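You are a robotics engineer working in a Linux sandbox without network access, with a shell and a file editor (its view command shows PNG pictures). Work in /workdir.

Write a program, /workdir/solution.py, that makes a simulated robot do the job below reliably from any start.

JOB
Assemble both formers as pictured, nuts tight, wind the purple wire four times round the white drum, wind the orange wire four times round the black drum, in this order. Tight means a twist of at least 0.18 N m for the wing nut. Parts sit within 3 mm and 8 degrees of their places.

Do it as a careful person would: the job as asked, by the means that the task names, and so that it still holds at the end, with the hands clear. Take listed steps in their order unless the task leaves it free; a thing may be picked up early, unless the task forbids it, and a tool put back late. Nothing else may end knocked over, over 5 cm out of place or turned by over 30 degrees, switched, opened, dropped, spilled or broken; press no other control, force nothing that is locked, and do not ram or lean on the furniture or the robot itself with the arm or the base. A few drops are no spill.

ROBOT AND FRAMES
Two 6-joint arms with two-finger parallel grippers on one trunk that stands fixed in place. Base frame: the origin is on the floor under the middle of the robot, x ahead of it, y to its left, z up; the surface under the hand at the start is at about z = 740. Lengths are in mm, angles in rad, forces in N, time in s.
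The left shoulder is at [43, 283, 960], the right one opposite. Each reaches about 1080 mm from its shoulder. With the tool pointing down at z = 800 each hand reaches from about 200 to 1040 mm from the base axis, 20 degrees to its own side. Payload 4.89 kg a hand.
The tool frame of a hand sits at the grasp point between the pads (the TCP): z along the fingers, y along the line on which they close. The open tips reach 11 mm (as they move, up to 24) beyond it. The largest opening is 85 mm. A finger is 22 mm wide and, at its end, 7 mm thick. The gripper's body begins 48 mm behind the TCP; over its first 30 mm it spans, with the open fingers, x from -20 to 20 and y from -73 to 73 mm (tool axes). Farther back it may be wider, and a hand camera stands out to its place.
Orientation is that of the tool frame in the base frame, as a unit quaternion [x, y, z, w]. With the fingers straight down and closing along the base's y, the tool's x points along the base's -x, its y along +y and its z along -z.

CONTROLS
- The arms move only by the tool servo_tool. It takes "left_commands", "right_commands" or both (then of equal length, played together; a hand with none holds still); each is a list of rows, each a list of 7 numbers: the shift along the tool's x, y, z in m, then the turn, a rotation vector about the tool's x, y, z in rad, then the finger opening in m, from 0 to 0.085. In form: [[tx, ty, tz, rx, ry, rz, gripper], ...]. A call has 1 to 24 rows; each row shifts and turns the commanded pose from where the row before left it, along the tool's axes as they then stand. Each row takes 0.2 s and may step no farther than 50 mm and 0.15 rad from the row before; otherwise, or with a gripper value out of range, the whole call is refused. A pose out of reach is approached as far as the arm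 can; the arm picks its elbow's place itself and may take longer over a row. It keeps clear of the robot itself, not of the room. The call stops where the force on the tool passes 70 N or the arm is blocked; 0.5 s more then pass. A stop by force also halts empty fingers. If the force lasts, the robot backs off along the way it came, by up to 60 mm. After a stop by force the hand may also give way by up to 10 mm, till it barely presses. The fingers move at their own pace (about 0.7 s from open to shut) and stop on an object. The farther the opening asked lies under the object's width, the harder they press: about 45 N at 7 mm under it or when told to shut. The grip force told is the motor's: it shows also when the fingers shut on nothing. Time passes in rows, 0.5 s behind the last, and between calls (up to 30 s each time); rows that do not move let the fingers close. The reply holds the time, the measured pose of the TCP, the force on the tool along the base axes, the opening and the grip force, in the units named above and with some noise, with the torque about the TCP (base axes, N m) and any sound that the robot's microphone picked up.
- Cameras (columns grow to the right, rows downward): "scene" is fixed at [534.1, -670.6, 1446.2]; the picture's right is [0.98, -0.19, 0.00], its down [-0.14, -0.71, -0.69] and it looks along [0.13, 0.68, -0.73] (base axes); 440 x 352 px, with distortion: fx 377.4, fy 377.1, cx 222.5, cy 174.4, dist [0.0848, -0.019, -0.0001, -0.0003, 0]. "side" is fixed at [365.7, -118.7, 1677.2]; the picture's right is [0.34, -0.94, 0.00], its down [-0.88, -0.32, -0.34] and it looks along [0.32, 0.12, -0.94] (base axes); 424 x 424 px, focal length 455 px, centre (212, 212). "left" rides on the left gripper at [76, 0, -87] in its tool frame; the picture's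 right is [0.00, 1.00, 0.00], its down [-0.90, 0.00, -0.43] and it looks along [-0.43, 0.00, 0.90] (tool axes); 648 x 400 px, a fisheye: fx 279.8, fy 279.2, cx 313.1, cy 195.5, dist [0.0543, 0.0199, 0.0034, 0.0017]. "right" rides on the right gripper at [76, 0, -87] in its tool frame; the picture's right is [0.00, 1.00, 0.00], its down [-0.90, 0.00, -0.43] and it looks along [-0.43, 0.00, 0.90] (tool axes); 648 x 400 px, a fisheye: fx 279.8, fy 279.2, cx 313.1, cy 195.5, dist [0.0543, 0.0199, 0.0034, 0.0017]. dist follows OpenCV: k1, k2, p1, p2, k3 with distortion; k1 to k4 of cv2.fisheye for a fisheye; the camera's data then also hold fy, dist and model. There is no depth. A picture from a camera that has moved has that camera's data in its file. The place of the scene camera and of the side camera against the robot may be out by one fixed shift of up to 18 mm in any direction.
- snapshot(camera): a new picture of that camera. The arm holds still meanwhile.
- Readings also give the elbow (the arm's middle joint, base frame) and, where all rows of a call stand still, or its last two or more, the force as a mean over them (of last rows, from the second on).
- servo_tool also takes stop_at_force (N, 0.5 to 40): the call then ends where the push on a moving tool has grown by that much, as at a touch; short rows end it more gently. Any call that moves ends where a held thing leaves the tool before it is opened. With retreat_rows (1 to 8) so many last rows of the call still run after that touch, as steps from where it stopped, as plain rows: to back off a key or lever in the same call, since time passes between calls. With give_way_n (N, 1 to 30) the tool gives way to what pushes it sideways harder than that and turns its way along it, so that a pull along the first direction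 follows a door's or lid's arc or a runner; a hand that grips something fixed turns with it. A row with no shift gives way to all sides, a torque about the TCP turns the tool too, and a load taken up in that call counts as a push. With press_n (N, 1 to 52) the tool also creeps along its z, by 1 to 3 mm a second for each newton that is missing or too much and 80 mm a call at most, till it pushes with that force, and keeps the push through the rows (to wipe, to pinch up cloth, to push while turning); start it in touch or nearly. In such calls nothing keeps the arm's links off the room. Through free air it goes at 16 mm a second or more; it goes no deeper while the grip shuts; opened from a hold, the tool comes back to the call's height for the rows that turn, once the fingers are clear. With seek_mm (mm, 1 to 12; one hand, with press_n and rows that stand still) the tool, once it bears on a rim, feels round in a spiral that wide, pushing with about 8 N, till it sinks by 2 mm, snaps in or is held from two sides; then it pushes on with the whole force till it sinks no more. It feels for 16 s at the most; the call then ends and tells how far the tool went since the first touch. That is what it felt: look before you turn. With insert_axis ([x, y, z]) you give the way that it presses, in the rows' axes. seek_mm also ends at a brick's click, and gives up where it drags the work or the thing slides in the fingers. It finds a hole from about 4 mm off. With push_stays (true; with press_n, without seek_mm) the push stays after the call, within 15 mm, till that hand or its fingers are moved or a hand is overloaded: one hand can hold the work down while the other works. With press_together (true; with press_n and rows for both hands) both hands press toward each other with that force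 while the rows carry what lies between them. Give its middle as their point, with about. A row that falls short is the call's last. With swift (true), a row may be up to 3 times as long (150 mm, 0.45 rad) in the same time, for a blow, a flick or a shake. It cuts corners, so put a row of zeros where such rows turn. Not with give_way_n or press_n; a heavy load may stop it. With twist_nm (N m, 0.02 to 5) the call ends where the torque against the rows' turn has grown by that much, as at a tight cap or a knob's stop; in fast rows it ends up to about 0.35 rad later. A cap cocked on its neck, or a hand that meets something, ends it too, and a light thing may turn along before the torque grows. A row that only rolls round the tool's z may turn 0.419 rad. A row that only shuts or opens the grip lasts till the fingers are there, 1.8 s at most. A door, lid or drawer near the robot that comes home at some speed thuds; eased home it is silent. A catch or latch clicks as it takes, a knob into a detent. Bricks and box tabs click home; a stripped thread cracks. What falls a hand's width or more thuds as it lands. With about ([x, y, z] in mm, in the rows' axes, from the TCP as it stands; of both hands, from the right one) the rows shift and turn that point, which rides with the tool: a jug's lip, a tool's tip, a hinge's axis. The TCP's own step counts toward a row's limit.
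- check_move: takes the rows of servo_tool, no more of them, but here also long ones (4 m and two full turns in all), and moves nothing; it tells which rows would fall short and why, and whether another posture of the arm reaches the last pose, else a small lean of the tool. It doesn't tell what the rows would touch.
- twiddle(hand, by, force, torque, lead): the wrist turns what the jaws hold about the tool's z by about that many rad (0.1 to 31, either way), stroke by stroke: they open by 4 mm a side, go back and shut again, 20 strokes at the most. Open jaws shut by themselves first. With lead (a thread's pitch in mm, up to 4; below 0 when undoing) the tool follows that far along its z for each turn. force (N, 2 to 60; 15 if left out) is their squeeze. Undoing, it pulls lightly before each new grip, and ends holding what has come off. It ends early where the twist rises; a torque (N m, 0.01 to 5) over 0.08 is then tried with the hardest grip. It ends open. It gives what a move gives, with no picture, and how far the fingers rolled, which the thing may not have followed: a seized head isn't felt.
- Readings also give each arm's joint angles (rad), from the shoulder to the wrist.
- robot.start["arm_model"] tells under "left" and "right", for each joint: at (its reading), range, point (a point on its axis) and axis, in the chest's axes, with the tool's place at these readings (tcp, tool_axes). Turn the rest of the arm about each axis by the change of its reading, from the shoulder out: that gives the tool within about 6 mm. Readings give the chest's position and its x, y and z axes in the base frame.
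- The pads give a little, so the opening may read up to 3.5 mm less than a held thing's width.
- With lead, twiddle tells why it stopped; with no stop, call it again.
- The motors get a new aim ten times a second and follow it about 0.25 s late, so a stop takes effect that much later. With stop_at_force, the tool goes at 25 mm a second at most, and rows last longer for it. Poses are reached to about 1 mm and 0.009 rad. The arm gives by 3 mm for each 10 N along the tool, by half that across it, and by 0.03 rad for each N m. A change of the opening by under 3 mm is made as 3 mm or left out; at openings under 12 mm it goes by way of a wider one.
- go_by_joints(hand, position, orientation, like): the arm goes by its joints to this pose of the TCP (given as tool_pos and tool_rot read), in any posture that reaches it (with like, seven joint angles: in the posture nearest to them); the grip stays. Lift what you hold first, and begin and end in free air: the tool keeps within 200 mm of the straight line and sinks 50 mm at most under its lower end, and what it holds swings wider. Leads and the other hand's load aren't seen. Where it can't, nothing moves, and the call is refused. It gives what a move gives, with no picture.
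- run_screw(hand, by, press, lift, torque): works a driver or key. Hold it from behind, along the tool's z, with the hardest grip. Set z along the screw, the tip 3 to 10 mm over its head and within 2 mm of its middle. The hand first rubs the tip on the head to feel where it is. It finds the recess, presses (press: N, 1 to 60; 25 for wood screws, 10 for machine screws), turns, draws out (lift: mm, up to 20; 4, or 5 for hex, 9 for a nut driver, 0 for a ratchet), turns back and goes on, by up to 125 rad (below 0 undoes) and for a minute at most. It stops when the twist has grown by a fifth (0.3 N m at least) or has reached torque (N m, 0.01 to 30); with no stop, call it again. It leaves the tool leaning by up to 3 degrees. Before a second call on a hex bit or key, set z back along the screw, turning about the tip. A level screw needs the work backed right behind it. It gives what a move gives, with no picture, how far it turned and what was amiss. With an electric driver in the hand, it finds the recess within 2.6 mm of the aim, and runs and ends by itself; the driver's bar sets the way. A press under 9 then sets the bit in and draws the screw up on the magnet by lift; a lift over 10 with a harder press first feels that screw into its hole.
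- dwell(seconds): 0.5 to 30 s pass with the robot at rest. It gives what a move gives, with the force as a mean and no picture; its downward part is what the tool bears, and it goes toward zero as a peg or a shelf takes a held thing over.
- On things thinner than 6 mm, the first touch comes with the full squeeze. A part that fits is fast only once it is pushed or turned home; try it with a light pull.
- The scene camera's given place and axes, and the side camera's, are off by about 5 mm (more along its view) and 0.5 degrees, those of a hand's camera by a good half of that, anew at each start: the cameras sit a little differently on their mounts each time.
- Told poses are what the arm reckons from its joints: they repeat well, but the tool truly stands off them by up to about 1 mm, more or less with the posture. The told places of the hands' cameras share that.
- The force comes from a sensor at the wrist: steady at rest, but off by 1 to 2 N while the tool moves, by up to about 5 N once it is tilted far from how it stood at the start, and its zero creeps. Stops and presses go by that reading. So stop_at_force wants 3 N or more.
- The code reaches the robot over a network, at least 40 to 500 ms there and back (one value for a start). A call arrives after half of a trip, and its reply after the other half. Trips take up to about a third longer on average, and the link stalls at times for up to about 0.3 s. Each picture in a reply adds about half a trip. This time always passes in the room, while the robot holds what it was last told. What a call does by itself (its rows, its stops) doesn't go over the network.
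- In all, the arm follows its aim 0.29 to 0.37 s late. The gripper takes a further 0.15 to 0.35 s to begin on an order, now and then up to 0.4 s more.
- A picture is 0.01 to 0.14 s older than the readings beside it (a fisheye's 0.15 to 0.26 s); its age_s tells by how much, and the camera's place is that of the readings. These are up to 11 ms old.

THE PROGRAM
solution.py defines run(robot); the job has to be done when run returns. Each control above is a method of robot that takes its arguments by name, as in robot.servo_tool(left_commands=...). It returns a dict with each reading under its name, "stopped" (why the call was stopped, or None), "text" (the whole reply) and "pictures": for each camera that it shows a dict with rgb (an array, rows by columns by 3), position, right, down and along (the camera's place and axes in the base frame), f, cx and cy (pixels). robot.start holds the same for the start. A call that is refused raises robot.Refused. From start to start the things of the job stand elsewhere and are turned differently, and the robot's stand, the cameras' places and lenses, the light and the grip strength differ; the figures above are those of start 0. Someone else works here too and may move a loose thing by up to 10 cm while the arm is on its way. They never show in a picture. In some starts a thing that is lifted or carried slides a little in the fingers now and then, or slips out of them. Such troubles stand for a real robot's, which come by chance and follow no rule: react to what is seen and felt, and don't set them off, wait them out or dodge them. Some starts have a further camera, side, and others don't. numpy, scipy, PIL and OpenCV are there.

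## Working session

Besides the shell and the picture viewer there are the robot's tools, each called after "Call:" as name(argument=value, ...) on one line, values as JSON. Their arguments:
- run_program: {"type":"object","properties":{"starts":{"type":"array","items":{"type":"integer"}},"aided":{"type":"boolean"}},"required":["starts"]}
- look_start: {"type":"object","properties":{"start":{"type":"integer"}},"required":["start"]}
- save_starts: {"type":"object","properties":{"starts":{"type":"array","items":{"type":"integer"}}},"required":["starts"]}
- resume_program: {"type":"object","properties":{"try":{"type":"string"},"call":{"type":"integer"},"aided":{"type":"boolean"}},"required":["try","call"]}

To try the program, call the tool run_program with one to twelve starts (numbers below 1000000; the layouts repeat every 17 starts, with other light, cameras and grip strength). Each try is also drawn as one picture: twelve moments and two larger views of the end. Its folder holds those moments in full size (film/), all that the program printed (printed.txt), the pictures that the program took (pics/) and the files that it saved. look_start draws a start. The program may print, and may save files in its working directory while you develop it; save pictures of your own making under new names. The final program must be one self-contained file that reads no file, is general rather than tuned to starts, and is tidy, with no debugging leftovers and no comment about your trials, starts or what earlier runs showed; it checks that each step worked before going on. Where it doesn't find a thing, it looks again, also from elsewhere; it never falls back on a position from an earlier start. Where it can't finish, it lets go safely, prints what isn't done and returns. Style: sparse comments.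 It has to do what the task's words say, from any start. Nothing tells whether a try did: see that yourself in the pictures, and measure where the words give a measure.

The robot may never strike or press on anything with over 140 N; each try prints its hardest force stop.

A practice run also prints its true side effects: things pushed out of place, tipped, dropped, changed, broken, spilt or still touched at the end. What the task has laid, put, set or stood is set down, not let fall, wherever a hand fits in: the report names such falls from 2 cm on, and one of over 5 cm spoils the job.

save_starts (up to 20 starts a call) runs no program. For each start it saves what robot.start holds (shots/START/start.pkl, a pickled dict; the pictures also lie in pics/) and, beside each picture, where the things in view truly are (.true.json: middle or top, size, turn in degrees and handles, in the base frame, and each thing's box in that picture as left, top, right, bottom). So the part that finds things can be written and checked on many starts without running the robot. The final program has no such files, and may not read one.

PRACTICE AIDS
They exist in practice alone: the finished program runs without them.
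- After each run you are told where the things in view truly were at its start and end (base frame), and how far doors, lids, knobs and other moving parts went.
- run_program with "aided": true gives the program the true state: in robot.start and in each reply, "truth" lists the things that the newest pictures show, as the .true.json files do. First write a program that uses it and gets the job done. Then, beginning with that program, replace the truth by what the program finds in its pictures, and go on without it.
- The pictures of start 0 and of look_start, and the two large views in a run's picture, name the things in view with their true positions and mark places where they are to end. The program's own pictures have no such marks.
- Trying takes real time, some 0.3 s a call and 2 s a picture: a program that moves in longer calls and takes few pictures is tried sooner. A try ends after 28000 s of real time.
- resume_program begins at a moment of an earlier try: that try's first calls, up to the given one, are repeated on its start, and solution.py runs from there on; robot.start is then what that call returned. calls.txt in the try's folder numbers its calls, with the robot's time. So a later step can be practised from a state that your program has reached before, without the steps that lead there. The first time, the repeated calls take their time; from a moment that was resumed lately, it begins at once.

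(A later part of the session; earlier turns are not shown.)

```bash
cd /workdir && sed -n 420,801p src/job.py
```

```text
        for _ in range(3):
            arm.lower(goal - 4, step=4.0)
            bearing = arm.pos[2]
            if bearing < goal + 2:
                break
            arm.play(arm.still(3), press_n=10, seek_mm=3, insert_axis=list(-UP @ arm.rot))
            if arm.pos[2] > bearing - 4:
                break
        return arm.pos[2] < goal + 6.5 and np.linalg.norm((self.hold.pose()[:3] - foot)[:2]) < 4.5

    def put_on(self, former):
        bench, kind = self.bench, self.hold.kind
        plate = bench.plates[self.hold.arm]
        yaws = plate[3] + (np.arange(24) * PI / 12 if kind is NUT else np.arange(4) * PI / 2)
        yaw = self.best_stand([bench.post(former) + kind.seat * UP], yaws, kind.opening, PI / 2 * (kind is NUT))[1]
        for nudge in (0.0, 0.03, -0.03):
            post = self.over_post(former, yaw + nudge)
            if self.slide_on(post + (NUT_START if kind is NUT else kind.seat) * UP):
                break
        else:
            raise Trouble('the %s would not go on the post' % kind.name)
        if kind is NUT:
            self.screw(self.hold.arm, post, NUT_START)
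        else:
            self.let_go(kind.opening)

    def start_thread(self, arm):
        """Half a turn under a light push. Gives the stud's axis, and whether the thread stands a light pull."""
        before, down = arm.pos, -UP @ arm.rot
        rows = [[*(down * (PITCH / 2 + 1.2) / 24000), *(down * PI / 24), arm.opening / 1000]] * 24
        arm.play(rows, about=[(self.hold.pose()[:3] - arm.pos) @ arm.rot[:, 0], 0, 0])
        axis, height = (before + arm.pos) / 2, arm.pos[2]
        caught = not arm.lower(height + 5, force=6.0, step=2.5)
        if not caught:
            arm.lower(height - 3, force=4.0, step=2.5)
        return axis, caught

    def regrip(self, arm, axis, foot, yaw):
        arm.opening = 50.0
        arm.play(arm.still(1) + arm.roll(arm.yaw - yaw, 0.4))
        arm.move(at(axis, foot + 28.5), yaw, (0, 0), within=1.2)
        zero = arm.twist
        arm.grip(NUT.width - SQUEEZE)
        if abs(arm.gap - NUT.width) > 3.5:
            arm.grip(50.0)
            raise Trouble('the nut was not found on the stud')
        self.hold = Hold(arm, NUT, np.array([*at(axis, foot), yaw, 0, 0]))
        return zero

    def stroke(self, arm, zero, pace):
        """Half a turn of the nut, in small steps once it bears; True if it is tight."""
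        end, torque = arm.yaw - PI, 0.0
        while arm.yaw > end + 0.05 or (torque > 0.12 and arm.yaw > end - 1.0):
            if torque > 0.12 or not arm.play(arm.roll(arm.yaw - end, pace), twist_nm=0.14):
                arm.play(arm.roll(0.09, pace) + arm.still(3))
            torque = arm.twist - zero
            if torque > TIGHT:
                return True
        return False

    def screw(self, arm, post, height):
        """Turns the held nut, which stands at that height on the stud, until it is tight, and lets it go."""
        start = arm.yaw
        for _ in range(4):
            axis, caught = self.start_thread(arm) if height > NUT.seat + 3 else (arm.pos, True)
            if caught:
                break
            if self.hold.pose()[2] > post[2] + NUT_START + 2.5:
                raise Trouble('the nut sits askew on the stud')
            self.regrip(arm, axis, post[2] + height, start)
        else:
            raise Trouble('the nut did not catch on the thread')
        try:
            for half_turns in range(1, 18):
                free = max(height - NUT.seat - half_turns * PITCH / 2, 0.0)
                zero = self.regrip(arm, axis, post[2] + NUT.seat + free, start)
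                if self.stroke(arm, zero, 0.4 if free > 1.5 else 0.14):
                    return
            raise Trouble('the nut did not get tight')
        finally:
            self.let_go(50.0)

    def resume_screwing(self, arm, former, pose):
        post = self.bench.post(former, self.bench.plates[arm])
        yaw = arm.pan(post) + PI / 2 + wrap(pose[3] - arm.pan(post) - PI / 2, PI)
        arm.move(arm.pos, yaw, (0, 0), 50.0)
        self.regrip(arm, pose[:2], pose[2], yaw)
        self.screw(arm, post, pose[2] - post[2])

    def on_post(self, arm, kind, former):
        """The pose in which a picture from above shows the part on the post, or None."""
        bench = self.bench
        post, yaw = bench.post(former, bench.plates[arm]), bench.plates[arm][3]
        for turn in (0.0, 1.2 * np.sign(arm.pan(post) - arm.yaw)):
            bench.bring(arm, at(post, bench.floor), arm.yaw + turn, (0, 0), min(kind.opening + 18, 85.0))
            view, fits = arm.look(), []
            for height in (kind.seat, NUT_START if kind is NUT else SHOULDER):
                pose = np.array([*post + height * UP, yaw, 0, 0])
                if kind is NUT:
                    pose[3] = wing_yaw([view], pose)
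                shift, tilt = (3, 0.1) if height > kind.seat and kind is not NUT else (1, 0)
                seen, share = refine([view], kind, pose, (1.5 + shift, 1.5, 1), (shift, shift, 3, 0.1, tilt, tilt))
                fits.append((share * (np.abs(seen - pose)[:3].max() < 4.5), seen))
            share, seen = max(fits, key=lambda item: item[0])
            if share > 0.42:
                return seen
        return None

    def fetch(self, kind, former):
        """Takes a part in a grasp that serves to mount it, by way of the plate if need be."""
        for _ in range(5):
            if self.take(self.choose(kind, former), former).direct:
                return
            self.set_down(self.bench.hands(former)[0])
        raise Trouble('the %s could not be taken the right way' % kind.name)

    def mount(self, kind, former):
        bench, arm, seen = self.bench, None, None
        for _ in range(14):
            try:
                if seen is None:
                    self.fetch(kind, former)
                    self.put_on(former)
                else:
                    self.resume_screwing(arm, former, seen)
                finished = True
            except Trouble as trouble:
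                print('Trying again:', trouble)
                finished = False
                self.recover(former)
            arm = next((arm for arm in bench.arms if np.linalg.norm((arm.pos - bench.post(former))[:2]) < 30), None)
            seen = arm and self.on_post(arm, kind, former)
            if seen is not None and seen[2] < bench.table + kind.seat + 4.5 and (finished or kind is not NUT):
                former.mounted.append(kind)
                return
            if seen is not None and kind is not NUT:
                bench.parts.append(Part(kind, seen))
                seen = None
        raise Trouble('the %s could not be put on the %s former' % (kind.name, former.name))

    def recover(self, former):
        """Leaves both hands empty and above the things."""
        for arm in self.bench.arms:
            arm.rest()
            arm.rise(self.bench.floor)
        if self.holding():
            try:
                self.set_down(self.bench.hands(former)[0])
            except Trouble as trouble:
                print('Trying again:', trouble)
        if self.holding():
            self.hold.arm.lower(self.bench.table)
            self.let_go(min(self.hold.arm.gap + 14, 85.0))
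            self.bench.parts.clear()
        if self.hold is not None or len(self.tried) > 1:
            self.bench.parts.clear()
        self.hold = None

    def holding(self):
        return self.hold is not None and self.hold.arm.gap > self.hold.arm.opening + 2.5


class Winding:
    """Winds one wire. The far hand lifts it and offers its end to the near hand, which carries the end round."""

    def __init__(self, bench, former):
        self.bench, self.former = bench, former
        self.winder, self.helper = bench.hands(former)
        self.side = self.winder.side
        self.post = bench.post(former, bench.plates[self.winder])
        self.meeting, self.offer_yaw = self.post + (-153, -60 * self.side, 100), -rad(68) * self.side
        self.turn, self.snags, self.lean = 0.0, 0, np.zeros(2)

    def pinch_pose(self, arm, line, back):
        way = line[back // 2 + 6] - line[back // 2 - 6]
        pan = arm.pan(line[back // 2])
        return at(line[back // 2], self.bench.table + 28), pan + wrap(np.arctan2(way[1], way[0]) - pan)

    def line_near(self, view, centre, half):
        """The wire from that end, of those free to be taken, which is nearest to the centre."""
        lines = wire_ends(view, self.former.colour, plan(centre, half, 1.0, self.bench.table + 1))
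        lines = [line for line in lines if self.bench.clearance(line[:1]) > 5
                 and self.bench.room(*self.pinch_pose(self.winder, line, STUB), (0, 0), 14.0) > 3]
        return min(lines, key=lambda line: np.linalg.norm((line[0] - centre)[:2]), default=None)

    def find_end(self):
        for x, y, distance in ((-60, 80, 380), (-130, 0, 300), (0, 200, 400)):
            for view in self.bench.looks(self.winder, [(self.post[:2] + (x, y * self.side), distance, 0.0)]):
                line = self.line_near(view, self.post + (-130, 0, 0), (260, 400))
                if line is not None:
                    return line
        raise Trouble('no end of the %s wire was found' % self.former.wire)

    def pinch(self, arm, line, back):
        """Takes the wire off the table, that far back from its end."""
        bench = self.bench
        for _ in range(3):
            pos, yaw = self.pinch_pose(arm, line, back)
            bench.bring(arm, arm.near(at(pos, bench.table + 120), yaw, (0, 0)), yaw, (0, 0), 85.0)
            before, line = line, self.line_near(arm.look(), line[0], (170, 170))
            if line is None or len(line) < back // 2 + 7:
                raise Trouble('the end of the %s wire is not where it was' % self.former.wire)
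            if np.linalg.norm(line[0] - before[0]) < 10:
                break
        else:
            raise Trouble('the end of the %s wire was not seen twice in one place' % self.former.wire)
        pos, yaw = self.pinch_pose(arm, line, back)
        if bench.room(pos, yaw, (0, 0), 14.0) < 3:
            raise Trouble('there is no room to take the %s wire' % self.former.wire)
        arm.move(arm.near(at(pos, bench.table + 120), yaw, (0, 0)), yaw, (0, 0), 14.0)
        if not arm.follow([(pos + 14 * UP, yaw, (0, 0))], 6.0, stop_at_force=6):
            raise Trouble('the fingers met something on their way to the %s wire' % self.former.wire)
        arm.move(pos + 14 * UP, yaw, (0, 0), within=1.0)
        if not arm.lower(pos[2] + 2) or arm.lower(pos[2] - 9, force=3.0, step=1.0):
            raise Trouble('the table was not felt where the wire lies')
        arm.follow([(arm.pos - 1.5 * UP, arm.yaw, arm.lean)])
        arm.grip(0.0)

    def draw_closer(self, line):
        """The near hand drags the end to where the far hand reaches it."""
        arm = self.winder
        self.pinch(arm, line, 2 * STUB)
        shift = -50 * heading(arm.yaw)
        arm.follow([(arm.pos + 2 * UP, arm.yaw, arm.lean), (arm.pos + 2 * UP + shift, arm.yaw, arm.lean)], 10.0)
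        arm.grip(20.0)

    def end_in_reach(self):
        for _ in range(4):
            line = self.find_end()
            if self.helper.reaches(*self.pinch_pose(self.helper, line, STUB)):
                return line
            if len(line) > STUB + 7:
                self.draw_closer(line)
        raise Trouble('the end of the %s wire is out of reach' % self.former.wire)

    def offer(self, line):
        arm, yaw = self.helper, self.offer_yaw
        self.pinch(arm, line, STUB)
        goal = self.meeting + 23 * UP
        halfway = (arm.pos + goal) / 2, (2 * arm.yaw + yaw) / 3, (0, 0)
        if not arm.follow([halfway, (goal, yaw, (0, 0))], 20.0):
            raise Trouble('the %s hand was stopped: %s' % (arm.name, arm.stopped))
        arm.move(goal, yaw, (0, 0), within=1.5)
        if not shows_wire(arm.look(), self.former.colour, self.meeting - 24 * heading(yaw), 10):
            raise Trouble('the end of the %s wire does not stick out of the fingers' % self.former.wire)

    def take_over(self):
        """The near hand takes the offered end deep between its pads. A tug on the far hand shows that it has it."""
        winder, helper, yaw = self.winder, self.helper, self.offer_yaw
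        way, lean = heading(yaw), rad(62) * heading(yaw)[:2]
        winder.move(self.meeting - 210 * way + 80 * UP, yaw, 0.8 * lean, 30.0, within=10.0)
        winder.move(self.meeting - 100 * way + 10 * UP, yaw, lean)
        for height in (4, -8, 16, -20):
            winder.move(self.meeting - 42 * way + height * UP, yaw, lean, within=1.5)
            winder.grip(0.0)
            helper.rest()
            slack = helper.force
            winder.move(winder.pos - 4 * way)
            helper.rest()
            if (slack - helper.force) @ way > 1.5:
                helper.grip(25.0)
                helper.move(helper.pos + 80 * UP)
                return self.bench.park(helper)
            winder.grip(30.0)
        winder.move(self.meeting - 210 * way + 80 * UP, yaw, 0.8 * lean, within=10.0)
        helper.lower(self.bench.table + 30)
        raise Trouble('the end of the %s wire was not caught' % self.former.wire)

    def orbit(self, turn):
        """The hand's pose. It rises with the coil, and rolls along in the last turn to twist the wire less."""
        last = self.former.turns
        radius = np.interp(turn, [0, 0.3, last - 0.4, last], [104, 92, 92, 80])
        height = np.interp(turn, [1, last], [58, 72])
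        yaw = self.winder.pan(self.post) + self.side * max(-2.7, 2.7 + 2 * PI * (turn - last))
        return self.post + radius * heading(PI + 2 * PI * turn * self.side) + height * UP, yaw, self.lean

    def advance(self, by, rows):
        """Carries the end on by a part of a turn, or back; False if the wire pulls too hard."""
        arm = self.winder
        poses = [self.orbit(turn) for turn in self.turn + np.linspace(0, by, rows + 1)]
        poses[0][0][2] = arm.pos[2]
        if not arm.play(arm.rows_through(poses, 42.0)):
            raise Trouble('the %s hand was stopped: %s' % (arm.name, arm.stopped))
        self.turn += by
        return np.linalg.norm(arm.force) < 18

    def wind_to(self, goal):
        """The turns on the drum slide as the wire is drawn in. Where they bind, easing off frees them."""
        while self.turn < goal - 1e-6:
            by, rows = (0.5, 16) if self.turn < 1.5 else (1 / 16, 8 if self.snags else 4)
            if not self.advance(min(by, goal - self.turn), rows):
                self.snags += 1
                if self.snags > 12:
                    raise Trouble('the %s wire does not slide round the drum' % self.former.wire)
                self.advance(-(1 + self.snags % 3) / 16, 6)

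    def check_lead(self):
        arm = self.winder
        view = arm.look()
        if np.linalg.norm(arm.force) < 4 and not shows_wire(view, self.former.colour, arm.pos + 27 * arm.rot[:, 2], 35):
            raise Trouble('the %s wire is not in the fingers' % self.former.wire)

    def carry_round(self):
        arm, outward = self.winder, self.winder.outward(self.post)
        leans = [tilt * outward for tilt in np.arange(0, 0.4, 0.04)]
        far = self.post + at(96 * outward, 72)
        self.lean = next((lean for lean in leans if arm.reaches(far, arm.pan(far), lean)), leans[-1])
        self.turn = 0.06
        start = self.orbit(self.turn)
        arm.follow([(self.post + (-123, -50 * self.side, 110), arm.yaw, self.lean), start], 30.0)
        arm.move(*start)
        for goal in (1.08, 2.08, 3.08):
            self.wind_to(goal)
            self.check_lead()
        self.wind_to(self.former.turns)

    def let_go(self):
        """Opens the near hand low down, and lifts it only as the wire comes off the fingers."""
        arm = self.winder
        low = at(arm.pos, self.bench.table + 52)
        high = arm.near(at(low, self.bench.floor + 30), arm.yaw, arm.lean)
        for opening, pull in ((14, 4), (60, 4), (80, 4), (80, 5), (80, 7), (80, 10), (80, 15)):
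            arm.move(low)
            arm.grip(opening)
            arm.grip(14.0)
            if arm.follow([(high, arm.yaw, arm.lean)], 5.0, stop_at_force=pull):
                return
        raise Trouble('the %s wire hangs on the fingers' % self.former.wire)

    def check_coil(self):
        """Checks that the wire still lies round the drum with the hand clear."""
        pan, radius = self.winder.pan(self.post), self.former.drum.width / 2 + 2
        for yaw in (pan, pan - 0.9, pan + 0.9):
            for view in self.bench.looks(self.winder, [(self.post[:2], 260, yaw, 0.5 * heading(yaw)[:2])]):
                if shows_wire(view, self.former.colour, self.post - radius * heading(yaw) + 32 * UP, 16):
                    return
        raise Trouble('the %s wire is not seen on its drum' % self.former.wire)

    def take_up(self):
        for _ in range(5):
            try:
                self.offer(self.end_in_reach())
                return self.take_over()
            except Trouble as trouble:
                print('Trying again:', trouble)
                for arm in self.bench.arms:
                    arm.rest()
                    arm.grip(max(arm.opening, 24.0))
                    arm.rise(self.bench.floor)
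        raise Trouble('the %s wire could not be taken up' % self.former.wire)

    def run(self):
        self.take_up()
        try:
            self.carry_round()
        finally:
            self.let_go()
        self.check_coil()


def run(robot):
    bench = Bench(robot)
    assembly = Assembly(bench)
    steps = [('finding the parts', bench.survey)]
    for kinds in ((WHITE, BLACK), (STAR, STAR), (NUT, NUT)):
        steps += [('the %s of the %s former' % (kind.name, former.name), partial(assembly.mount, kind, former))
                  for kind, former in zip(kinds, bench.formers)]
    steps += [('winding the %s wire' % former.wire, lambda former=former: Winding(bench, former).run())
              for former in bench.formers]
    for index, (name, step) in enumerate(steps):
        try:
            step()
        except (Trouble, robot.Refused) as trouble:
            print('Stopped:', trouble)
            print('Not done:', '; '.join(name for name, _ in steps[index:]))
            break
    endings = [partial(assembly.recover, bench.formers[0])] * assembly.holding()
    for ending in endings + [partial(bench.park, arm) for arm in bench.arms]:
        try:
            ending()
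        except (Trouble, robot.Refused) as trouble:
            print('The hands may not be clear:', trouble)
```

```bash
cd /workdir && cat src/vision.py
```

```text
def polygon(corners, z, sign, spacing=1.5, margin=1.0, closed=True):
    """Edge points of an anticlockwise outline: x, y, z, outward normal, and +1 where the inside is brighter."""
    corners, rows = np.array(corners, float), []
    for a, b in list(zip(corners, np.roll(corners, -1, 0)))[:None if closed else -1]:
        length = np.linalg.norm(b - a)
        way = (b - a) / length
        for s in np.linspace(margin, length - margin, max(2, int(length / spacing))):
            rows.append([*(a + s * way), z, way[1], -way[0], 0, sign])
    return np.array(rows)


def box(x, y, half_x, half_y):
    return [(x - half_x, y - half_y), (x + half_x, y - half_y), (x + half_x, y + half_y), (x - half_x, y + half_y)]


def circle(x, y, radius, z, sign, spacing=1.5):
    angles = np.linspace(0, 2 * PI, 4 * int(np.ceil(PI * radius / 2 / spacing)), endpoint=False)
    normals = zip(np.cos(angles), np.sin(angles))
    return np.array([[x + radius * c, y + radius * s, z, c, s, 0, sign] for c, s in normals])


def repeated(edges, times):
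    turns = [about_z(2 * PI * k / times).T for k in range(times)]
    return np.vstack([np.hstack([edges[:, :3] @ t, edges[:, 3:6] @ t, edges[:, 6:]]) for t in turns])


def axes_of(pose):
    """A pose is a position, a yaw, and tilts about the part's own x and y."""
    return about_z(pose[3]) @ Rotation.from_rotvec([pose[4], pose[5], 0]).as_matrix()


def placed(edges, pose):
    axes = axes_of(pose)
    return np.hstack([pose[:3] + edges[:, :3] @ axes.T, edges[:, 3:6] @ axes.T, edges[:, 6:]])


def cast(points, eye, level):
    return eye[:2] + (points[:, :2] - eye[:2]) * (eye[2] - level) / (eye[2] - points[:, 2:])


def faces(view, edges):
    """Which edges have their wall turned to the camera."""
    return ((view.place - edges[:, :3]) * edges[:, 3:6]).sum(1) > 0


def plan(centre, half, step, z):
    """A level grid of points whose rows run along x and whose columns run along y."""
    x, y = (c + step * np.arange(-int(h / step), int(h / step) + 1) for c, h in zip(centre, half))
    return np.dstack([*np.meshgrid(x, y, indexing='ij'), np.full((len(x), len(y)), float(z))])


def slopes(views, channel, grid, floor):
    """Direction fields of the edges on a plan, and its mean brightness, over the views that show each cell."""
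    total, weight = np.zeros((5,) + grid.shape[:2], np.float32), np.full(grid.shape[:2], 1e-3, np.float32)
    for view in views:
        values, seen = view.sample(grid, channel(view))
        u, v = np.gradient(cv2.GaussianBlur(values, (0, 0), 0.8))
        size = np.hypot(u, v) + floor
        u, v = u / size, v / size
        way = view.place - grid
        trust = cv2.erode(seen.astype(np.float32), np.ones((5, 5))) * (300 * way[..., 2] / (way**2).sum(2))**2
        total += trust * np.array([u, v, u * u - v * v, 2 * u * v, values])
        weight += trust
    return total / weight


def match(fields, edges, step, yaws):
    """At each cell of a plan: how well the edges agree with the fields, and at which yaw."""
    n = int(np.hypot(edges[:, 0], edges[:, 1]).max() / step) + 2
    best, turn = np.full(fields[0].shape, -1.0), np.zeros(fields[0].shape)
    for yaw in yaws:
        x, y, _, nx, ny, _, sign = placed(edges, np.array([0, 0, 0, yaw, 0, 0])).T
        cells = (np.round(x / step).astype(int) + n, np.round(y / step).astype(int) + n)
        either, score = sign == 0, 0
        for field, weight in zip(fields, (-sign * nx, -sign * ny, either * (nx * nx - ny * ny), either * 2 * nx * ny)):
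            if weight.any():
                kernel = np.zeros((2 * n + 1, 2 * n + 1), np.float32)
                np.add.at(kernel, cells, weight / len(edges))
                score = score + cv2.filter2D(field, -1, kernel, borderType=cv2.BORDER_CONSTANT)
        turn[score > best] = yaw
        best = np.maximum(best, score)
    return best, turn


def find_edges(view, image, edges, reach):
    """For each edge point: whether a step in brightness lies near, its pixel and normal, and whether it is in view."""
    points, normals, signs = edges[:, :3], edges[:, 3:6], edges[:, 6:]
    pixels = view.project(points)
    along = view.project(points + 0.1 * np.cross(UP, normals)) - pixels
    across = along[:, ::-1] * [1, -1] / np.linalg.norm(along, axis=1, keepdims=True)
    scale = ((view.project(points + 0.1 * normals) - pixels) * across).sum(1) / 0.1
    across *= np.sign(scale)[:, None]
    reach = np.maximum(reach * np.abs(scale), 1.2)
    offsets = 0.5 * np.arange(-int(2 * reach.max()) - 2, int(2 * reach.max()) + 3)
    line = (pixels[:, None] + offsets[:, None] * across[:, None]).astype(np.float32)
    profile = cv2.remap(image, line, None, cv2.INTER_CUBIC)
    slope = ndimage.gaussian_filter1d(profile, 1.6, axis=1, order=1, mode='nearest')
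    slope = np.where(signs == 0, np.abs(slope), -signs * slope)
    near = np.abs(offsets) <= reach[:, None]
    k, rows = np.argmax(np.where(near, slope, -np.inf), 1), np.arange(len(edges))
    a, b, c = slope[rows, k - 1], slope[rows, k], slope[rows, k + 1]
    seen = ((cv2.remap(view.clear, line, None, cv2.INTER_NEAREST) > 0) | ~near).all(1)
    good = seen & (b >= a) & (b > c) & (b > 0.4 + 0.01 * profile[rows, k])
    shift = offsets[k] + 0.25 * (a - c) / np.where(good, a - 2 * b + c, 1)
    return good, pixels + shift[:, None] * across, across, seen


def fit(views, channel, outline, pose, spread, reaches, camera=None):
    """Fits a pose, and on request the camera's error, to the edges of outline(view, pose) in the views.

    Gives the pose, the share of the visible edge that was confirmed, and the camera's error."""
    start = np.concatenate([pose, [0.0], np.zeros(6) if camera is None else camera])
    prior = np.concatenate([pose, np.zeros(7)])
    spread = np.concatenate([spread, [0.5], np.zeros(6) if camera is None else CAMERA_SPREAD])
    free, state = spread > 0, start.copy()

    def misfit(values):
        state[free] = values
        errors = []
        for view, edges, pixels, across in found:
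            if camera is not None:
                view.correct(state[7:])
            miss = ((view.project(placed(edges, state)[:, :3]) - pixels) * across).sum(1)
            errors.append((miss + state[6] * edges[:, 6]) / 0.4)
        errors = np.concatenate(errors)
        errors /= (1 + errors**2 / softness**2)**0.375
        return np.concatenate([errors, 2 * (values - prior[free]) / spread[free]])

    for reach in reaches:
        found, visible, softness = [], 0, 1 + reach
        for view in views:
            edges = outline(view, state[:6])
            good, pixels, across, seen = find_edges(view, channel(view), placed(edges, state), reach)
            found.append((view, edges[good], pixels[good], across[good]))
            visible += seen.sum()
        errors = misfit(least_squares(misfit, state[free], x_scale=spread[free], max_nfev=12).x)[:-free.sum()]
    return state[:6], (np.abs(errors) < 1.6).sum() / max(visible, 0.4 * len(edges)), state[7:]


CAMERA_SPREAD = np.array([3.0, 3.0, 3.0, 0.006, 0.006, 0.006])
POST_OFFSET, PLATE_HALF, FLANGE_RADIUS = 110.0, (58.4, 175.7), 49.3
PLATE_RIM = polygon(box(0, 0, *PLATE_HALF), 7.1, -1, 5.0, 4.0)
FLANGES = np.vstack([circle(0, s * POST_OFFSET, FLANGE_RADIUS, 13.8, 1, 3.0) for s in (-1, 1)])
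MARKS = np.vstack([circle(0, -POST_OFFSET, 26.85, 14.3, -1, 2.0)]
                  + [polygon(box(-40.1, s * 29.75, 8.1, 22.15), 8.2, 1, 2.0, 2.0) for s in (-1, 1)])


def plate_outline(view, pose):
    rim = PLATE_RIM.copy()
    rim[faces(view, placed(rim, pose)), 2] = 0.9
    return np.vstack([rim, FLANGES[~faces(view, placed(FLANGES, pose))], MARKS])


def find_plate(views, table):
    """The rough pose of the plate, with the large former on its +y side, or None."""
    grid = plan((750, 0), (380, 520), 3.0, table + PLATE_TOP)
    fields = slopes(views, lambda view: np.log((view.rgb[..., 0] + 8) / (view.rgb[..., 1] + 8)), grid, 0.02)
    score, turn = match(fields, np.vstack([PLATE_RIM, FLANGES]), 3.0, rad(np.arange(-90, 90, 3)))
    cell = np.unravel_index(score.argmax(), score.shape)
    pose = np.array([*grid[cell][:2], table, turn[cell], 0, 0])
    rings = [placed(circle(0, s * POST_OFFSET, 20, FLANGE_TOP, 0), pose)[:, :3].reshape(4, -1, 3) for s in (1, -1)]
    tones = [slopes(views, grey, ring, 1)[4].mean() for ring in rings]
    pose[3] += PI * (tones[0] < tones[1])
    return pose if score[cell] > 0.3 else None


def grey(view):
    return view.tone.mean(2)


def shade(view, channel=grey):
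    return np.log(channel(view).clip(0) + 10)


def red(view):
    return view.tone[..., 0].copy()


def yellow(view):
    return 60 + 0.5 * (view.tone[..., 0] + view.tone[..., 1]) - view.tone[..., 2]


def drum_edges(radius, sign, slot_halves):
    rim, (inner, outer) = circle(0, 0, radius, 45, sign), slot_halves
    corners = [(radius - 1, outer), (12.1, inner), (12.1, -inner), (radius - 1, -outer)]
    slot = polygon(corners, 45, sign, 1.2, closed=False)
    slots = repeated(slot * [1, 1, 1, 1, 1, 1, -1], 4)
    return np.vstack([rim[np.abs(rim[:, :2]).min(1) > 4.5], slots, polygon(box(0, 0, 6.4, 6.4), 45, -1, 0.8, 1.2)])


def lying_drum_edges(radius, sign, view, pose):
    """The outline of a drum on its side, cast from the camera on the level of its axis. A white one's ends are dull."""
    eye, rims = (view.place - pose[:3]) @ axes_of(pose), []
    for end in (1, -1):
        angles = np.arctan2(eye[1], eye[2] - radius) + end * np.linspace(-1.45, 1.45, 15)
        if sign < 0 and end * eye[0] > 22.5:
            angles = angles[::-1] + PI
        rims += [(22.5 * end, radius * np.sin(angle), radius * (1 + np.cos(angle))) for angle in angles]
    return polygon(cast(np.array(rims), eye, radius), radius, sign, 2.0, 1.0)


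def nut_pieces(pitch, roll):
    """The corners of the hub and the wings of a nut that has fallen towards +x, with the wings' tips at x = 0."""
    profile = ((8.6, -4.5), (13.3, 3.7), (20, 3.7), (20, -3.5), (13, -12.5), (9, -14.8))
    wing = np.array([(x, y, z) for y, z in profile for x in (-1.65, 1.65)])
    hub = np.vstack([circle(0, 0, 9, z, 0, 2.4)[:, :3] for z in (-16, -5)])
    pieces = [Rotation.from_euler('zy', [roll, pitch]).apply(piece) for piece in (hub, wing, wing * [1, -1, 1])]
    return [piece - np.vstack(pieces)[:, 2].min() * UP for piece in pieces]


def lying_nut_edges(pieces, view, pose):
    eye, outlines = (view.place - pose[:3]) @ axes_of(pose), []
    for piece in pieces:
        hull = cv2.convexHull(cast(piece, eye, 8.0).astype(np.float32))[:, 0]
        sides = hull - np.roll(hull, 1, 0)
        ends = np.cumsum(np.linalg.norm(sides, axis=1))
        s = np.arange(0.5, ends[-1], 1.2)
        i = np.searchsorted(ends, s)
        way = sides[i] / np.linalg.norm(sides[i], axis=1, keepdims=True)
        points, zero = hull[i] - (ends[i] - s)[:, None] * way, np.zeros(len(s))
        edges = np.column_stack([points, zero + 8, way[:, 1], -way[:, 0], zero, zero])
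        if outlines:
            edges = edges[((edges[:, None, :2] - outlines[0][:, :2]) * outlines[0][:, 3:5]).sum(2).max(1) > 0.8]
        outlines.append(edges)
    return np.vstack(outlines)


@dataclass(eq=False)
class Kind:
    """A kind of part. Heights count from its foot, and tones limit its face's brightness, the table's being 100.

    A hand may take it turned by the turns (in steps of 15 degrees), tilted along its x and heeled along its y.
    Taken by its ends, it has these: their middle's x, their distance, and the height for the finger tips."""
    name: str
    height: float
    face: float
    period: float
    edges: object
    channel: object
    tones: tuple
    cell: float
    discs: list
    width: float
    opening: float
    grip_height: float
    turns: tuple
    tilts: np.ndarray
    heels: tuple = (0.0,)
    grip_at: tuple = (0.0, 0.0)
    ends: tuple = None
    seat: float = 0.0
    upright: 'Kind' = None

    @property
    def sort(self):
        return self.upright or self


RING = circle(0, 0, 9.15, 11, 1, 1.0)
NUT_EDGES = np.vstack([circle(0, 0, 3.8, 11, -1, 0.7), RING[np.abs(RING[:, 1]) > 3.5],
                       repeated(polygon(box(16.3, 0, 3.3, 1.65), 20, 1, 1.0, 0.7), 2)])
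STAR_EDGES = np.vstack([repeated(polygon([(16, 0), (34.6, 23.3), (23.3, 34.6), (0, 16)], 9, 1, closed=False), 4),
                        polygon(box(0, 0, 6.4, 6.4), 9, -1, 0.8, 1.2)])
STEPS, HEELS = np.linspace(-1, 1, 9), (-0.35, -0.18, 0.0, 0.18, 0.35)
ANY, SQUARE = tuple(range(24)), (0, 6, 12, 18)
WHITE = Kind('white drum', height=45, face=45, period=PI / 2, edges=drum_edges(27.0, 1, (2.45, 2.95)),
             channel=grey, tones=(100, 400), cell=1.5, discs=[(0, 0, 27)],
             width=53.5, opening=72, grip_height=43, turns=ANY, tilts=0.6 * STEPS, seat=14)
BLACK = Kind('black drum', height=45, face=45, period=PI / 2, edges=drum_edges(20.9, 0, (3.1, 3.2)),
             channel=grey, tones=(0, 85), cell=1.5, discs=[(0, 0, 21)],
             width=41.5, opening=60, grip_height=44, turns=ANY, tilts=0.6 * STEPS, seat=14)
STAR = Kind('star', height=9, face=9, period=PI / 2, edges=STAR_EDGES,
            channel=yellow, tones=(100, 400), cell=2.0, discs=[(0, 0, 21)] + [(*xy, 13) for xy in box(0, 0, 22, 22)],
            width=48.5, opening=68, grip_height=22.3, turns=SQUARE, tilts=0.22 * STEPS, seat=59)
NUT = Kind('nut', height=20, face=11, period=PI, edges=NUT_EDGES,
           channel=grey, tones=(40, 400), cell=1.0, discs=[(0, 0, 9.5), (-14, 0, 6), (14, 0, 6)],
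           width=18, opening=32, grip_height=27, turns=SQUARE, tilts=0.45 * STEPS, ends=(0, 40, 11.5), seat=68)
LYING_WHITE = Kind('toppled white drum', height=54, face=45, period=PI, edges=partial(lying_drum_edges, 27, 1),
                   channel=grey, tones=(115, 400), cell=3.0, discs=[(0, 0, 35)],
                   width=53.5, opening=72, grip_height=40, turns=SQUARE, tilts=0.6 * STEPS[4:], heels=HEELS,
                   ends=(0, 45, 19), upright=WHITE)
LYING_BLACK = Kind('toppled black drum', height=42, face=30, period=PI, edges=partial(lying_drum_edges, 21, -1),
                   channel=grey, tones=(0, 75), cell=3.0, discs=[(0, 0, 31)],
                   width=41.5, opening=60, grip_height=36, turns=SQUARE, tilts=0.6 * STEPS[4:], heels=HEELS,
                   ends=(0, 45, 14), upright=BLACK)
LYING_NUTS = tuple(
    Kind('toppled nut', height=18, face=8, period=2 * PI, edges=partial(lying_nut_edges, nut_pieces(pitch, roll)),
         channel=grey, tones=(0, 400), cell=2.0, discs=[(-10, 0, 10), (-3, -13, 8), (-3, 13, 8)],
         width=width, opening=width + 12, grip_height=height, turns=(6, 11, 12, 13, 18), tilts=0.3 * STEPS[4:],
         grip_at=(-4, 12.6 * roll), ends=(-8, 15, 4), upright=NUT)
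    for pitch, roll, width, height in ((PI / 2, 0.38, 28, 30.8), (PI / 2, -0.38, 28, 30.8), (2.25, 0, 40, 24.5)))
STANDING, LYING = (WHITE, BLACK, STAR, NUT), (LYING_WHITE, LYING_BLACK, *LYING_NUTS)


def refine(views, kind, pose, reaches=(3.0, 1.5, 1.0), spread=(5, 5, 0, 0.15, 0, 0)):
    """The fitted pose of a part, and the share of its edges that the views confirm."""
    outline = kind.edges if kind.upright else lambda view, _: kind.edges
    return fit(views, kind.channel, outline, pose, np.array(spread, float), reaches)[:2]


def showing(views, point):
    return [view for view in views if view.sample(point[None, None])[1].all()]


def wing_yaw(views, pose):
    """The direction in which a nut's wing tips outshine what lies beside them."""
    yaws = np.arange(0, PI, rad(2))
    spots = np.array([(s * x, y, 20.0) for y in (0, -3.6, 3.6) for s in (-1, 1) for x in (14.5, 16.5, 18.5)])
    grid = np.array([pose[:3] + spots @ about_z(yaw).T for yaw in yaws])
    contrast = 0 * yaws
    for view in views:
        values, seen = view.sample(grid, grey(view))
        values = np.log(values.clip(0) + 10).reshape(-1, 3, 2, 3).mean(3)
        contrast += ((values[:, 0] - values[:, 1:].max(1)) * seen.reshape(-1, 3, 2, 3)[:, 0].all(2)).mean(1)
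    return yaws[contrast.argmax()]


def peaks(score, least, apart, most):
    cells = np.argwhere((score > least) & (score == ndimage.maximum_filter(score, apart)))
    return sorted(map(tuple, cells), key=lambda cell: -score[cell])[:most]


def find_parts(views, kind, grid, least, tilted=False):
    """The merits and poses of the places on a plan at which at least that share of a part's edges is confirmed."""
    if kind.upright:
        return (find_lying_nuts if kind.upright is NUT else find_lying_drums)(views, kind, grid)
    fields = slopes(views, partial(shade, channel=kind.channel), grid + kind.face * UP, 0.025 * kind.cell)
    if kind is NUT:
        score, turn = match(fields, np.vstack([circle(0, 0, 3.8, 0, -1, 0.7), RING]), kind.cell, [0.0])
    else:
        score, turn = match(fields, kind.edges, kind.cell, np.arange(0, kind.period, rad(6)))
    ring = np.hypot(*np.meshgrid(*[np.arange(-12, 13) * kind.cell] * 2)) - (6.5 if kind is NUT else 11)
    ring = (np.abs(ring) < 1.5).astype(np.float32)
    tone = np.exp(cv2.filter2D(fields[4], -1, ring / ring.sum())) - 10
    score *= (kind.tones[0] < tone) & (tone < kind.tones[1])
    found = []
    for cell in peaks(score, 0.16 if tilted else 0.24, int(30 / kind.cell), 10 if tilted else 7):
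        pose = np.array([*grid[cell], turn[cell], 0, 0])
        near = showing(views, pose[:3] + kind.face * UP)
        if not near:
            continue
        if kind is NUT:
            pose[3] = wing_yaw(near, pose)
        pose, share = refine(near, kind, pose)
        if tilted and len(near) > 2:
            other, its_share = refine(near, kind, pose, (5, 4, 3, 1.5, 1), (6, 6, 8, 0.15, 0.25, 0.25))
            if its_share > max(share + 0.1, 0.52):
                pose, share = other, its_share
        if share >= least:
            found.append((share * score[cell], pose))
    return found


def find_lying_drums(views, kind, grid):
    tone = cv2.blur(slopes(views, grey, grid + kind.face * UP, 1.0)[4], (11, 11))
    contrast = np.abs(tone - cv2.blur(tone, (31, 31))) * (kind.tones[0] < tone) * (tone < kind.tones[1])
    found = []
    for cell in peaks(contrast, 8, 11, 10):
        near = showing(views, grid[cell] + kind.face * UP)
        for yaw in np.arange(6) * PI / 6 if near else ():
            start = np.array([*grid[cell], yaw, 0, 0])
            pose, share = refine(near, kind, start, (10, 6, 3, 2), (15, 15, 5, 0.5, 0, 0.15))
            if share > 0.5:
                found.append((0.6 * share, pose))
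    return found


def corners(views, grid):
    """How much most views show, round each cell of a plan, of edges that run in more than one direction."""
    maps = []
    for view in views:
        values, seen = view.sample(grid, shade(view))
        u, v = np.gradient(cv2.GaussianBlur(values, (0, 0), 0.8))
        a, b, c = (cv2.GaussianBlur(p * q / (np.hypot(u, v) + 0.06)**2, (0, 0), 4) for p, q in ((u, u), (v, v), (u, v)))
        maps.append(np.ma.array(a + b - np.hypot(a - b, 2 * c), mask=ndimage.maximum_filter(~seen, 13)))
    return np.ma.median(np.ma.stack(maps), 0).filled(0)


def find_lying_nuts(views, kind, grid):
    found = []
    for cell in peaks(corners(views, grid + kind.face * UP), 0.15, 15, 14):
        centre = grid[cell] + kind.face * UP
        near = sorted(showing(views, centre), key=lambda view: np.linalg.norm(view.place - centre))[:6]
        patch = plan(centre, (42, 42), 1.0, centre[2])
        fields, options = [slopes([view], shade, patch, 0.012) for view in near], []
        for yaw in np.arange(24) * PI / 12 if near else ():
            pose = np.array([*grid[cell], yaw, 0, 0])
            scores = [match(field, kind.edges(view, pose), 1.0, [yaw])[0] for view, field in zip(near, fields)]
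            score = np.mean(scores, 0)[24:-24, 24:-24]
            pose[:2] = patch[24:, 24:][np.unravel_index(score.argmax(), score.shape)][:2]
            options.append((score.max(), pose))
        for score, pose in sorted(options, key=lambda option: -option[0])[:2]:
            pose, share = refine(near, kind, pose, (2, 1.5, 1), (3, 3, 2, 0.15, 0, 0))
            if share > 0.56:
                found.append((share * score, pose))
    return found


def find_leaflet(views, plate):
    """The x of the leaflet's foot, which is far off if there is none."""
    grid = plan(plate[:2] + [270, 0], (190, 480), 3.0, plate[2])
    edge = cv2.blur(slopes(views, grey, grid, 3.0)[0], (80, 1)).max(1)
    return grid[edge > max(0.5, 0.8 * edge.max()), 0, 0].min(initial=2000.0) - 5


def wire_ridges(view, colour, grid):
    """How strongly each cell of a plan shows a thin line of that colour, and which cells are in view."""
    values, seen = view.sample(grid, np.log(view.tone + 10) @ np.array(colour, np.float32))
    ground = cv2.morphologyEx(cv2.GaussianBlur(values, (0, 0), 1.5), cv2.MORPH_OPEN, np.ones((11, 11)))
    return cv2.GaussianBlur(values - ground, (0, 0), 1.0) * seen, seen


def wire_ends(view, colour, grid):
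    """The wire's middle line from each end that is in view, as points 2 mm apart."""
    ridges, seen = wire_ridges(view, colour, grid)
    inside = ndimage.binary_erosion(seen, iterations=8)
    labels = ndimage.label(ridges > 0.07, np.ones((3, 3)))[0]
    lines = []
    for label in np.flatnonzero(np.bincount(labels.ravel())[1:] > 150) + 1:
        cells = (labels == label) & (ridges > 0.35 * np.percentile(ridges[labels == label], 90))
        points, weights = grid[cells], ridges[cells]
        tree = cKDTree(points)
        links = tree.sparse_distance_matrix(tree, 3.0).tocsr()
        way = dijkstra(links, indices=weights.argmax())
        for _ in range(2):
            end = np.where(np.isfinite(way), way, -1).argmax()
            way = dijkstra(links, indices=end)
            linked = np.isfinite(way)
            bins = (way[linked] / 2).astype(int)
            if bins.max() > 35 and linked.sum() < 18 * bins.max() and inside[cells][end]:
                mass = np.bincount(bins, weights[linked])
                line = np.array([np.bincount(bins, (weights * c)[linked]) for c in points.T]).T[mass > 0]
                lines.append(line / mass[mass > 0, None])
    return lines


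def shows_wire(view, colour, point, radius):
    """Whether a thin line of that colour passes a point within that radius."""
    tint = cv2.GaussianBlur(np.log(view.tone + 10) @ np.array(colour, np.float32), (0, 0), 0.8)
    ridges = cv2.morphologyEx(tint, cv2.MORPH_TOPHAT, np.ones((15, 15))) * view.clear
    pixels = np.argwhere(ridges > 0.2)[:, ::-1]
    radius *= view.focal[0] / np.linalg.norm(point - view.place)
    return (np.linalg.norm(pixels - view.project(point), axis=1) < radius).sum() > radius


PURPLE, ORANGE = (0.4, -1.0, 0.6), (1.0, -0.35, -0.65)
```

```bash
cd /workdir && ls runs | tail -30; cat ws.py; python ws.py 046 | cut -c1-260 | head -60
```

```text
036_start20
036_start24
036_start27
037_start23
037_start27
037_start29
037_start31
038_start23
039_start23
040_start35
040_start37
040_start39
040_start48
041_start48
042_start48
043_start51
043_start57
043_start61
043_start65
044_start70
044_start81
044_start89
044_start92
045_start70
046_start110
046_start111
046_start113
046_start114
046_start117
046_start118
import re,sys,glob,numpy as np
for f in sorted(glob.glob('runs/%s*/log.txt'%sys.argv[1])):
    L=open(f).read().split('\n')
    on=False;out=[];lg=False
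    for l in L:
        if '> carry_round' in l: on=True;F=[];back=0
        if on and '#' in l: F.append(np.linalg.norm(np.array(re.search(r'F \[([^\]]*)\]',l).group(1).split(),float))); z=l; back+=' servo6 ' in l
        if on and '> let_go' in l: on=False; lg=True; n=0; out.append('max %.1f last %.1f backs %d'%(max(F),F[-1],back))
        if lg and '#' in l: n+=1
        if lg and '> check_coil' in l: lg=False; out[-1]+=' release calls %d'%n
    print(f[5:-8],out)
046_start110 []
046_start111 ['max 10.4 last 5.2 backs 0 release calls 5', 'max 20.7 last 1.4 backs 1 release calls 5']
046_start113 ['max 10.4 last 7.0 backs 0 release calls 5', 'max 18.0 last 2.1 backs 1 release calls 5']
046_start114 ['max 11.9 last 9.0 backs 0 release calls 5', 'max 30.5 last 30.5 backs 11']
046_start117 ['max 22.0 last 4.7 backs 1 release calls 5', 'max 18.5 last 1.2 backs 1 release calls 5']
046_start118 ['max 10.7 last 7.4 backs 0 release calls 5', 'max 23.3 last 1.0 backs 1 release calls 5']
```

View /workdir/v/top.png

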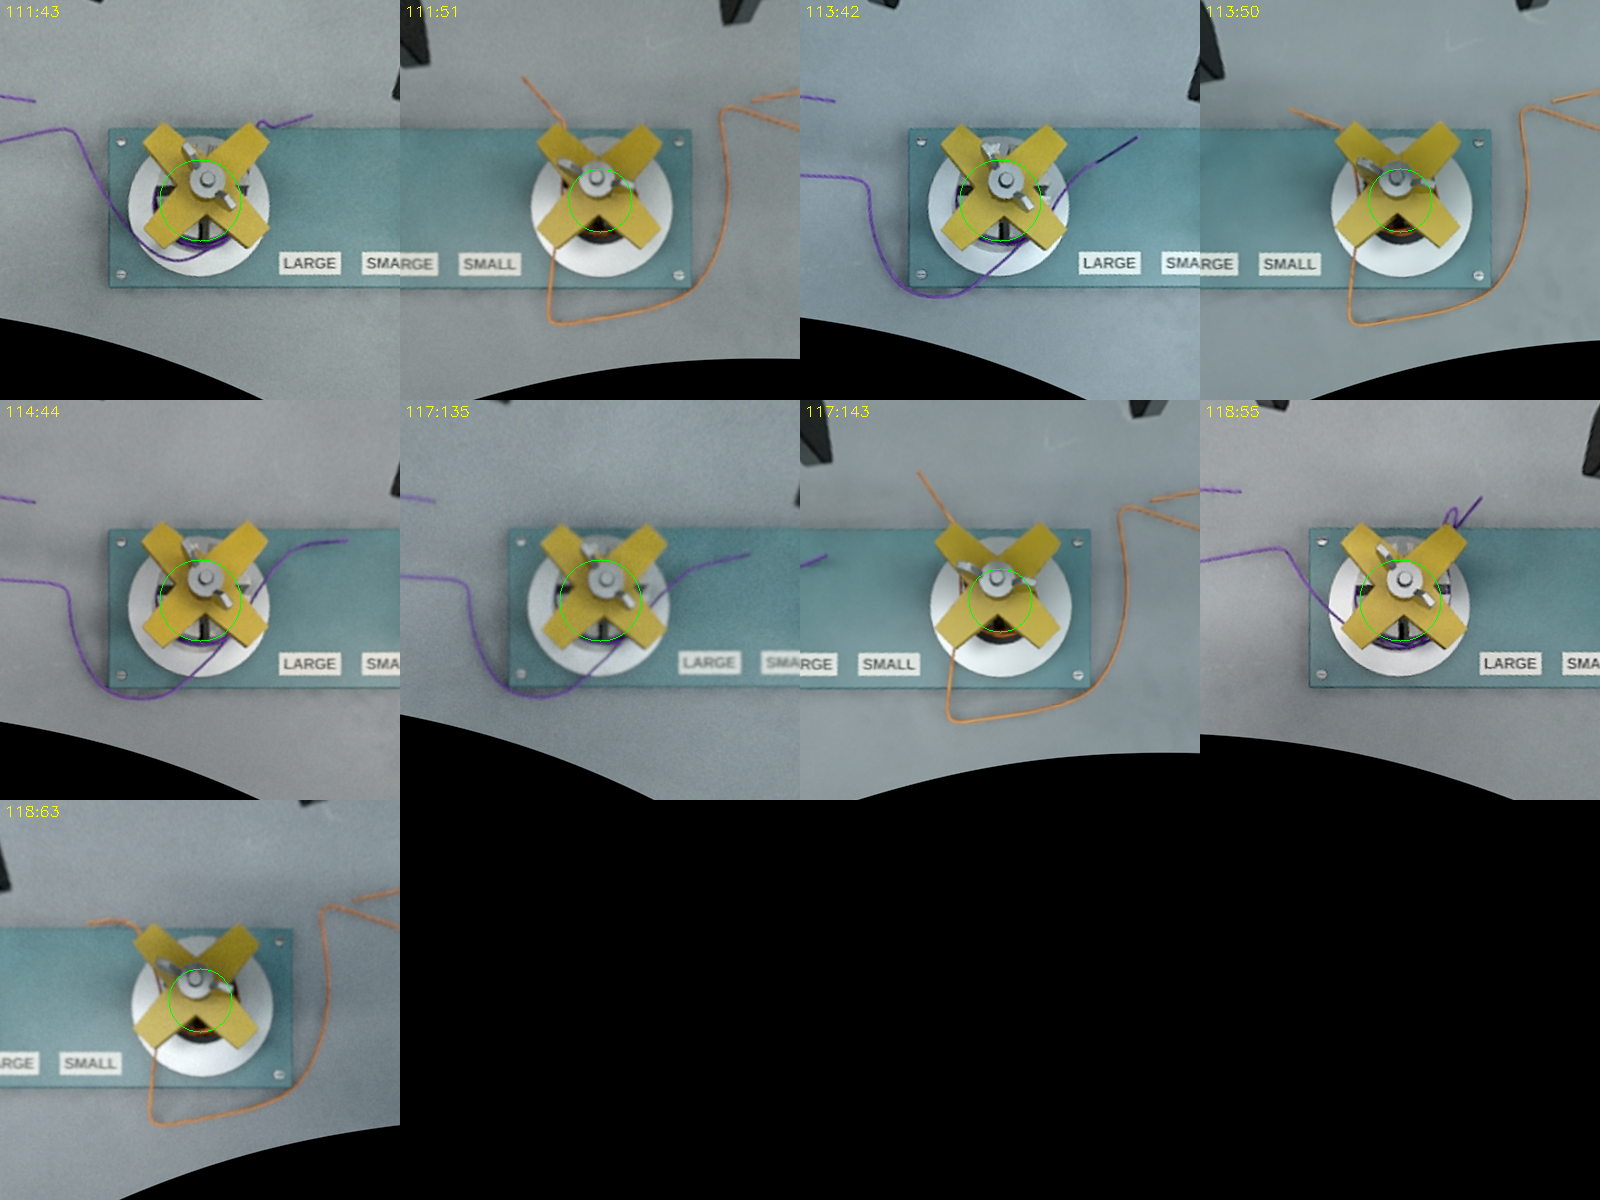

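```bash
cd /workdir && cat src/dev.py | sed -n 1,157p
```

```text
# ---- development only ----
import pickle, time, traceback
_run, _shots, _now = run, [], [0.0]
_log = open('log.txt', 'w')
np.set_printoptions(precision=2, suppress=True, linewidth=200)


def _short(v):
    if isinstance(v, (Kind, Former, Arm)):
        return v.name
    if isinstance(v, Part):
        return '%s%s' % (v.kind.name, v.pose[:4])
    if isinstance(v, Grasp):
        return 'G(%s %s yaw %.2f lean %s open %.0f direct %s)' % (v.arm.name, v.pos, v.yaw, v.lean, v.opening, v.direct)
    if isinstance(v, np.ndarray):
        return str(v) if v.size < 8 else 'arr%s%s' % (v.shape, v[0])
    if isinstance(v, (list, tuple)):
        return '[' + ', '.join(_short(x) for x in v[:8]) + ']'
    if isinstance(v, float):
        return '%.2f' % v
    if isinstance(v, View):
        return 'view'
    return str(v)[:60]


_stack = []


def _trace(owner, *names):
    for name in names:
        f = owner[name] if isinstance(owner, dict) else getattr(owner, name, None)
        if f is None:
            continue

        def g(*a, _f=f, _n=name, **k):
            pad = '  ' * len(_stack)
            print('%6.1f %s> %s(%s)' % (_now[0], pad, _n, ', '.join(_short(x) for x in a[0 if isinstance(owner, dict) else 1:])), file=_log, flush=True)
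            _stack.append(_n)
            try:
                r = _f(*a, **k)
            except Exception as e:
                print('%6.1f %s! %s: %r' % (_now[0], pad, _n, e), file=_log, flush=True)
                raise
            finally:
                _stack.pop()
            if r is not None:
                print('%6.1f %s< %s = %s' % (_now[0], pad, _n, _short(r)), file=_log, flush=True)
            return r
        if isinstance(owner, dict):
            owner[name] = g
        else:
            setattr(owner, name, g)


for _c in (Bench, Assembly, Winding):
    _trace(_c, *[n for n, f in vars(_c).items() if callable(f) and not n.startswith('__')
                 and n not in ('post', 'hands', 'ground', 'clearance', 'room', 'park', 'bring', 'grasps', 'wide_aims', 'orbit', 'turn', 'pinch_pose', 'looks', 'advance', 'holding', 'apart')])
_look, _refine = Arm.look, refine


def _looked(arm):
    view = _look(arm)
    view.tag, view.arm, view.time, view.truth = '/'.join(_stack), arm.name, _now[0], _truth[0]
    d = {k: v for k, v in vars(view).items() if k not in ('tone', 'clear')}
    d.update(rgb=view.rgb.astype(np.uint8), table_colour=arm.table_colour, error=arm.camera_error, post=[b.post(f, b.plates[arm]) for b in _benches if arm in b.plates for f in b.formers])
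    _shots.append(d)
    print('%6.1f        picture %d' % (_now[0], len(_shots) - 1), file=_log, flush=True)
    return view


def refine(views, kind, pose, *a, **k):
    r = _refine(views, kind, pose, *a, **k)
    if _stack and _stack[-1] in ('look_in_hand', 'on_post'):
        print('              fit', kind.name, 'from', pose, 'by', r[0] - pose, 'share %.2f' % r[1], file=_log, flush=True)
    return r


Arm.look = _looked
_truth, _benches, _init = [None], [], Bench.__init__


def _made(self, robot):
    _benches.append(self)
    _init(self, robot)


Bench.__init__ = _made


class _Spy:
    def __init__(self, robot):
        self._r, self.start, self.Refused, self._n = robot, robot.start, robot.Refused, 0

    def __getattr__(self, name):
        def call(**k):
            r = getattr(self._r, name)(**k)
            self._n += 1
            _truth[0] = r.get('truth', _truth[0])
            if 'time_s' in r and name != 'snapshot':
                _now[0] = r['time_s']
                hands = [h for h in ('left', 'right') if h + '_commands' in k or k.get('hand') == h] or [_last[0]]
                _last[0] = hands[0]
                for h in hands:
                    opts = {a: b for a, b in k.items() if not a.endswith('commands') and a not in ('insert_axis', 'seconds')}
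                    print('%6.1f          #%d %s %s%s %s -> %s gap %.1f F %s tz %.2f %s %s' % (
                        _now[0], self._n, h[0], name[:5], len(k.get(h + '_commands', ())) or '', opts or '', np.array(r[h + '_tool_pos']), r[h + '_finger_gap'],
                        np.array(r[h + '_force']), r[h + '_ft_torque'][2], (r.get('stopped') or '')[:70], ' '.join(l for l in r['text'].split('\n') if 'reach' in l or 'heard' in l or 'sound' in l)[:260]), file=_log, flush=True)
            return r
        return call


_last = ['left']
_coil = Winding.check_coil


def _coil_seen(self):
    _coil(self)
    _stack.append('top')
    self.bench.looks(self.winder, [(self.post[:2], 260, self.winder.pan(self.post), (0, 0))])
    _stack.pop()


Winding.check_coil = _coil_seen


def _resume(known, done):
    def survey(self):
        for arm in self.arms:
            self.plates[arm], arm.camera_error, arm.table_colour = map(np.array, known[arm.name])
            arm.opening = min(arm.gap, 85.0) if arm.gap > 1 else 0.0
        self.table = np.mean([plate[2] for plate in self.plates.values()])
        self.leaflet = self.plate[0] + 225
    mount, count, wind = Assembly.mount, [0], Winding.run

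    def skip(self, kind, former):
        count[0] += 1
        if count[0] > done:
            return mount(self, kind, former)
        former.mounted.append(kind)

    def skip_wind(self):
        count[0] += 1
        if count[0] > done:
            wind(self)
    Bench.survey, Assembly.mount, Winding.run = survey, skip, skip_wind


def run(robot):
    try:
        _run(_Spy(robot))
    except Exception:
        traceback.print_exc()
    print('ended at %.0f s' % _now[0])
    pickle.dump(_shots, open('shots.pkl', 'wb'))
    _log.close()
```

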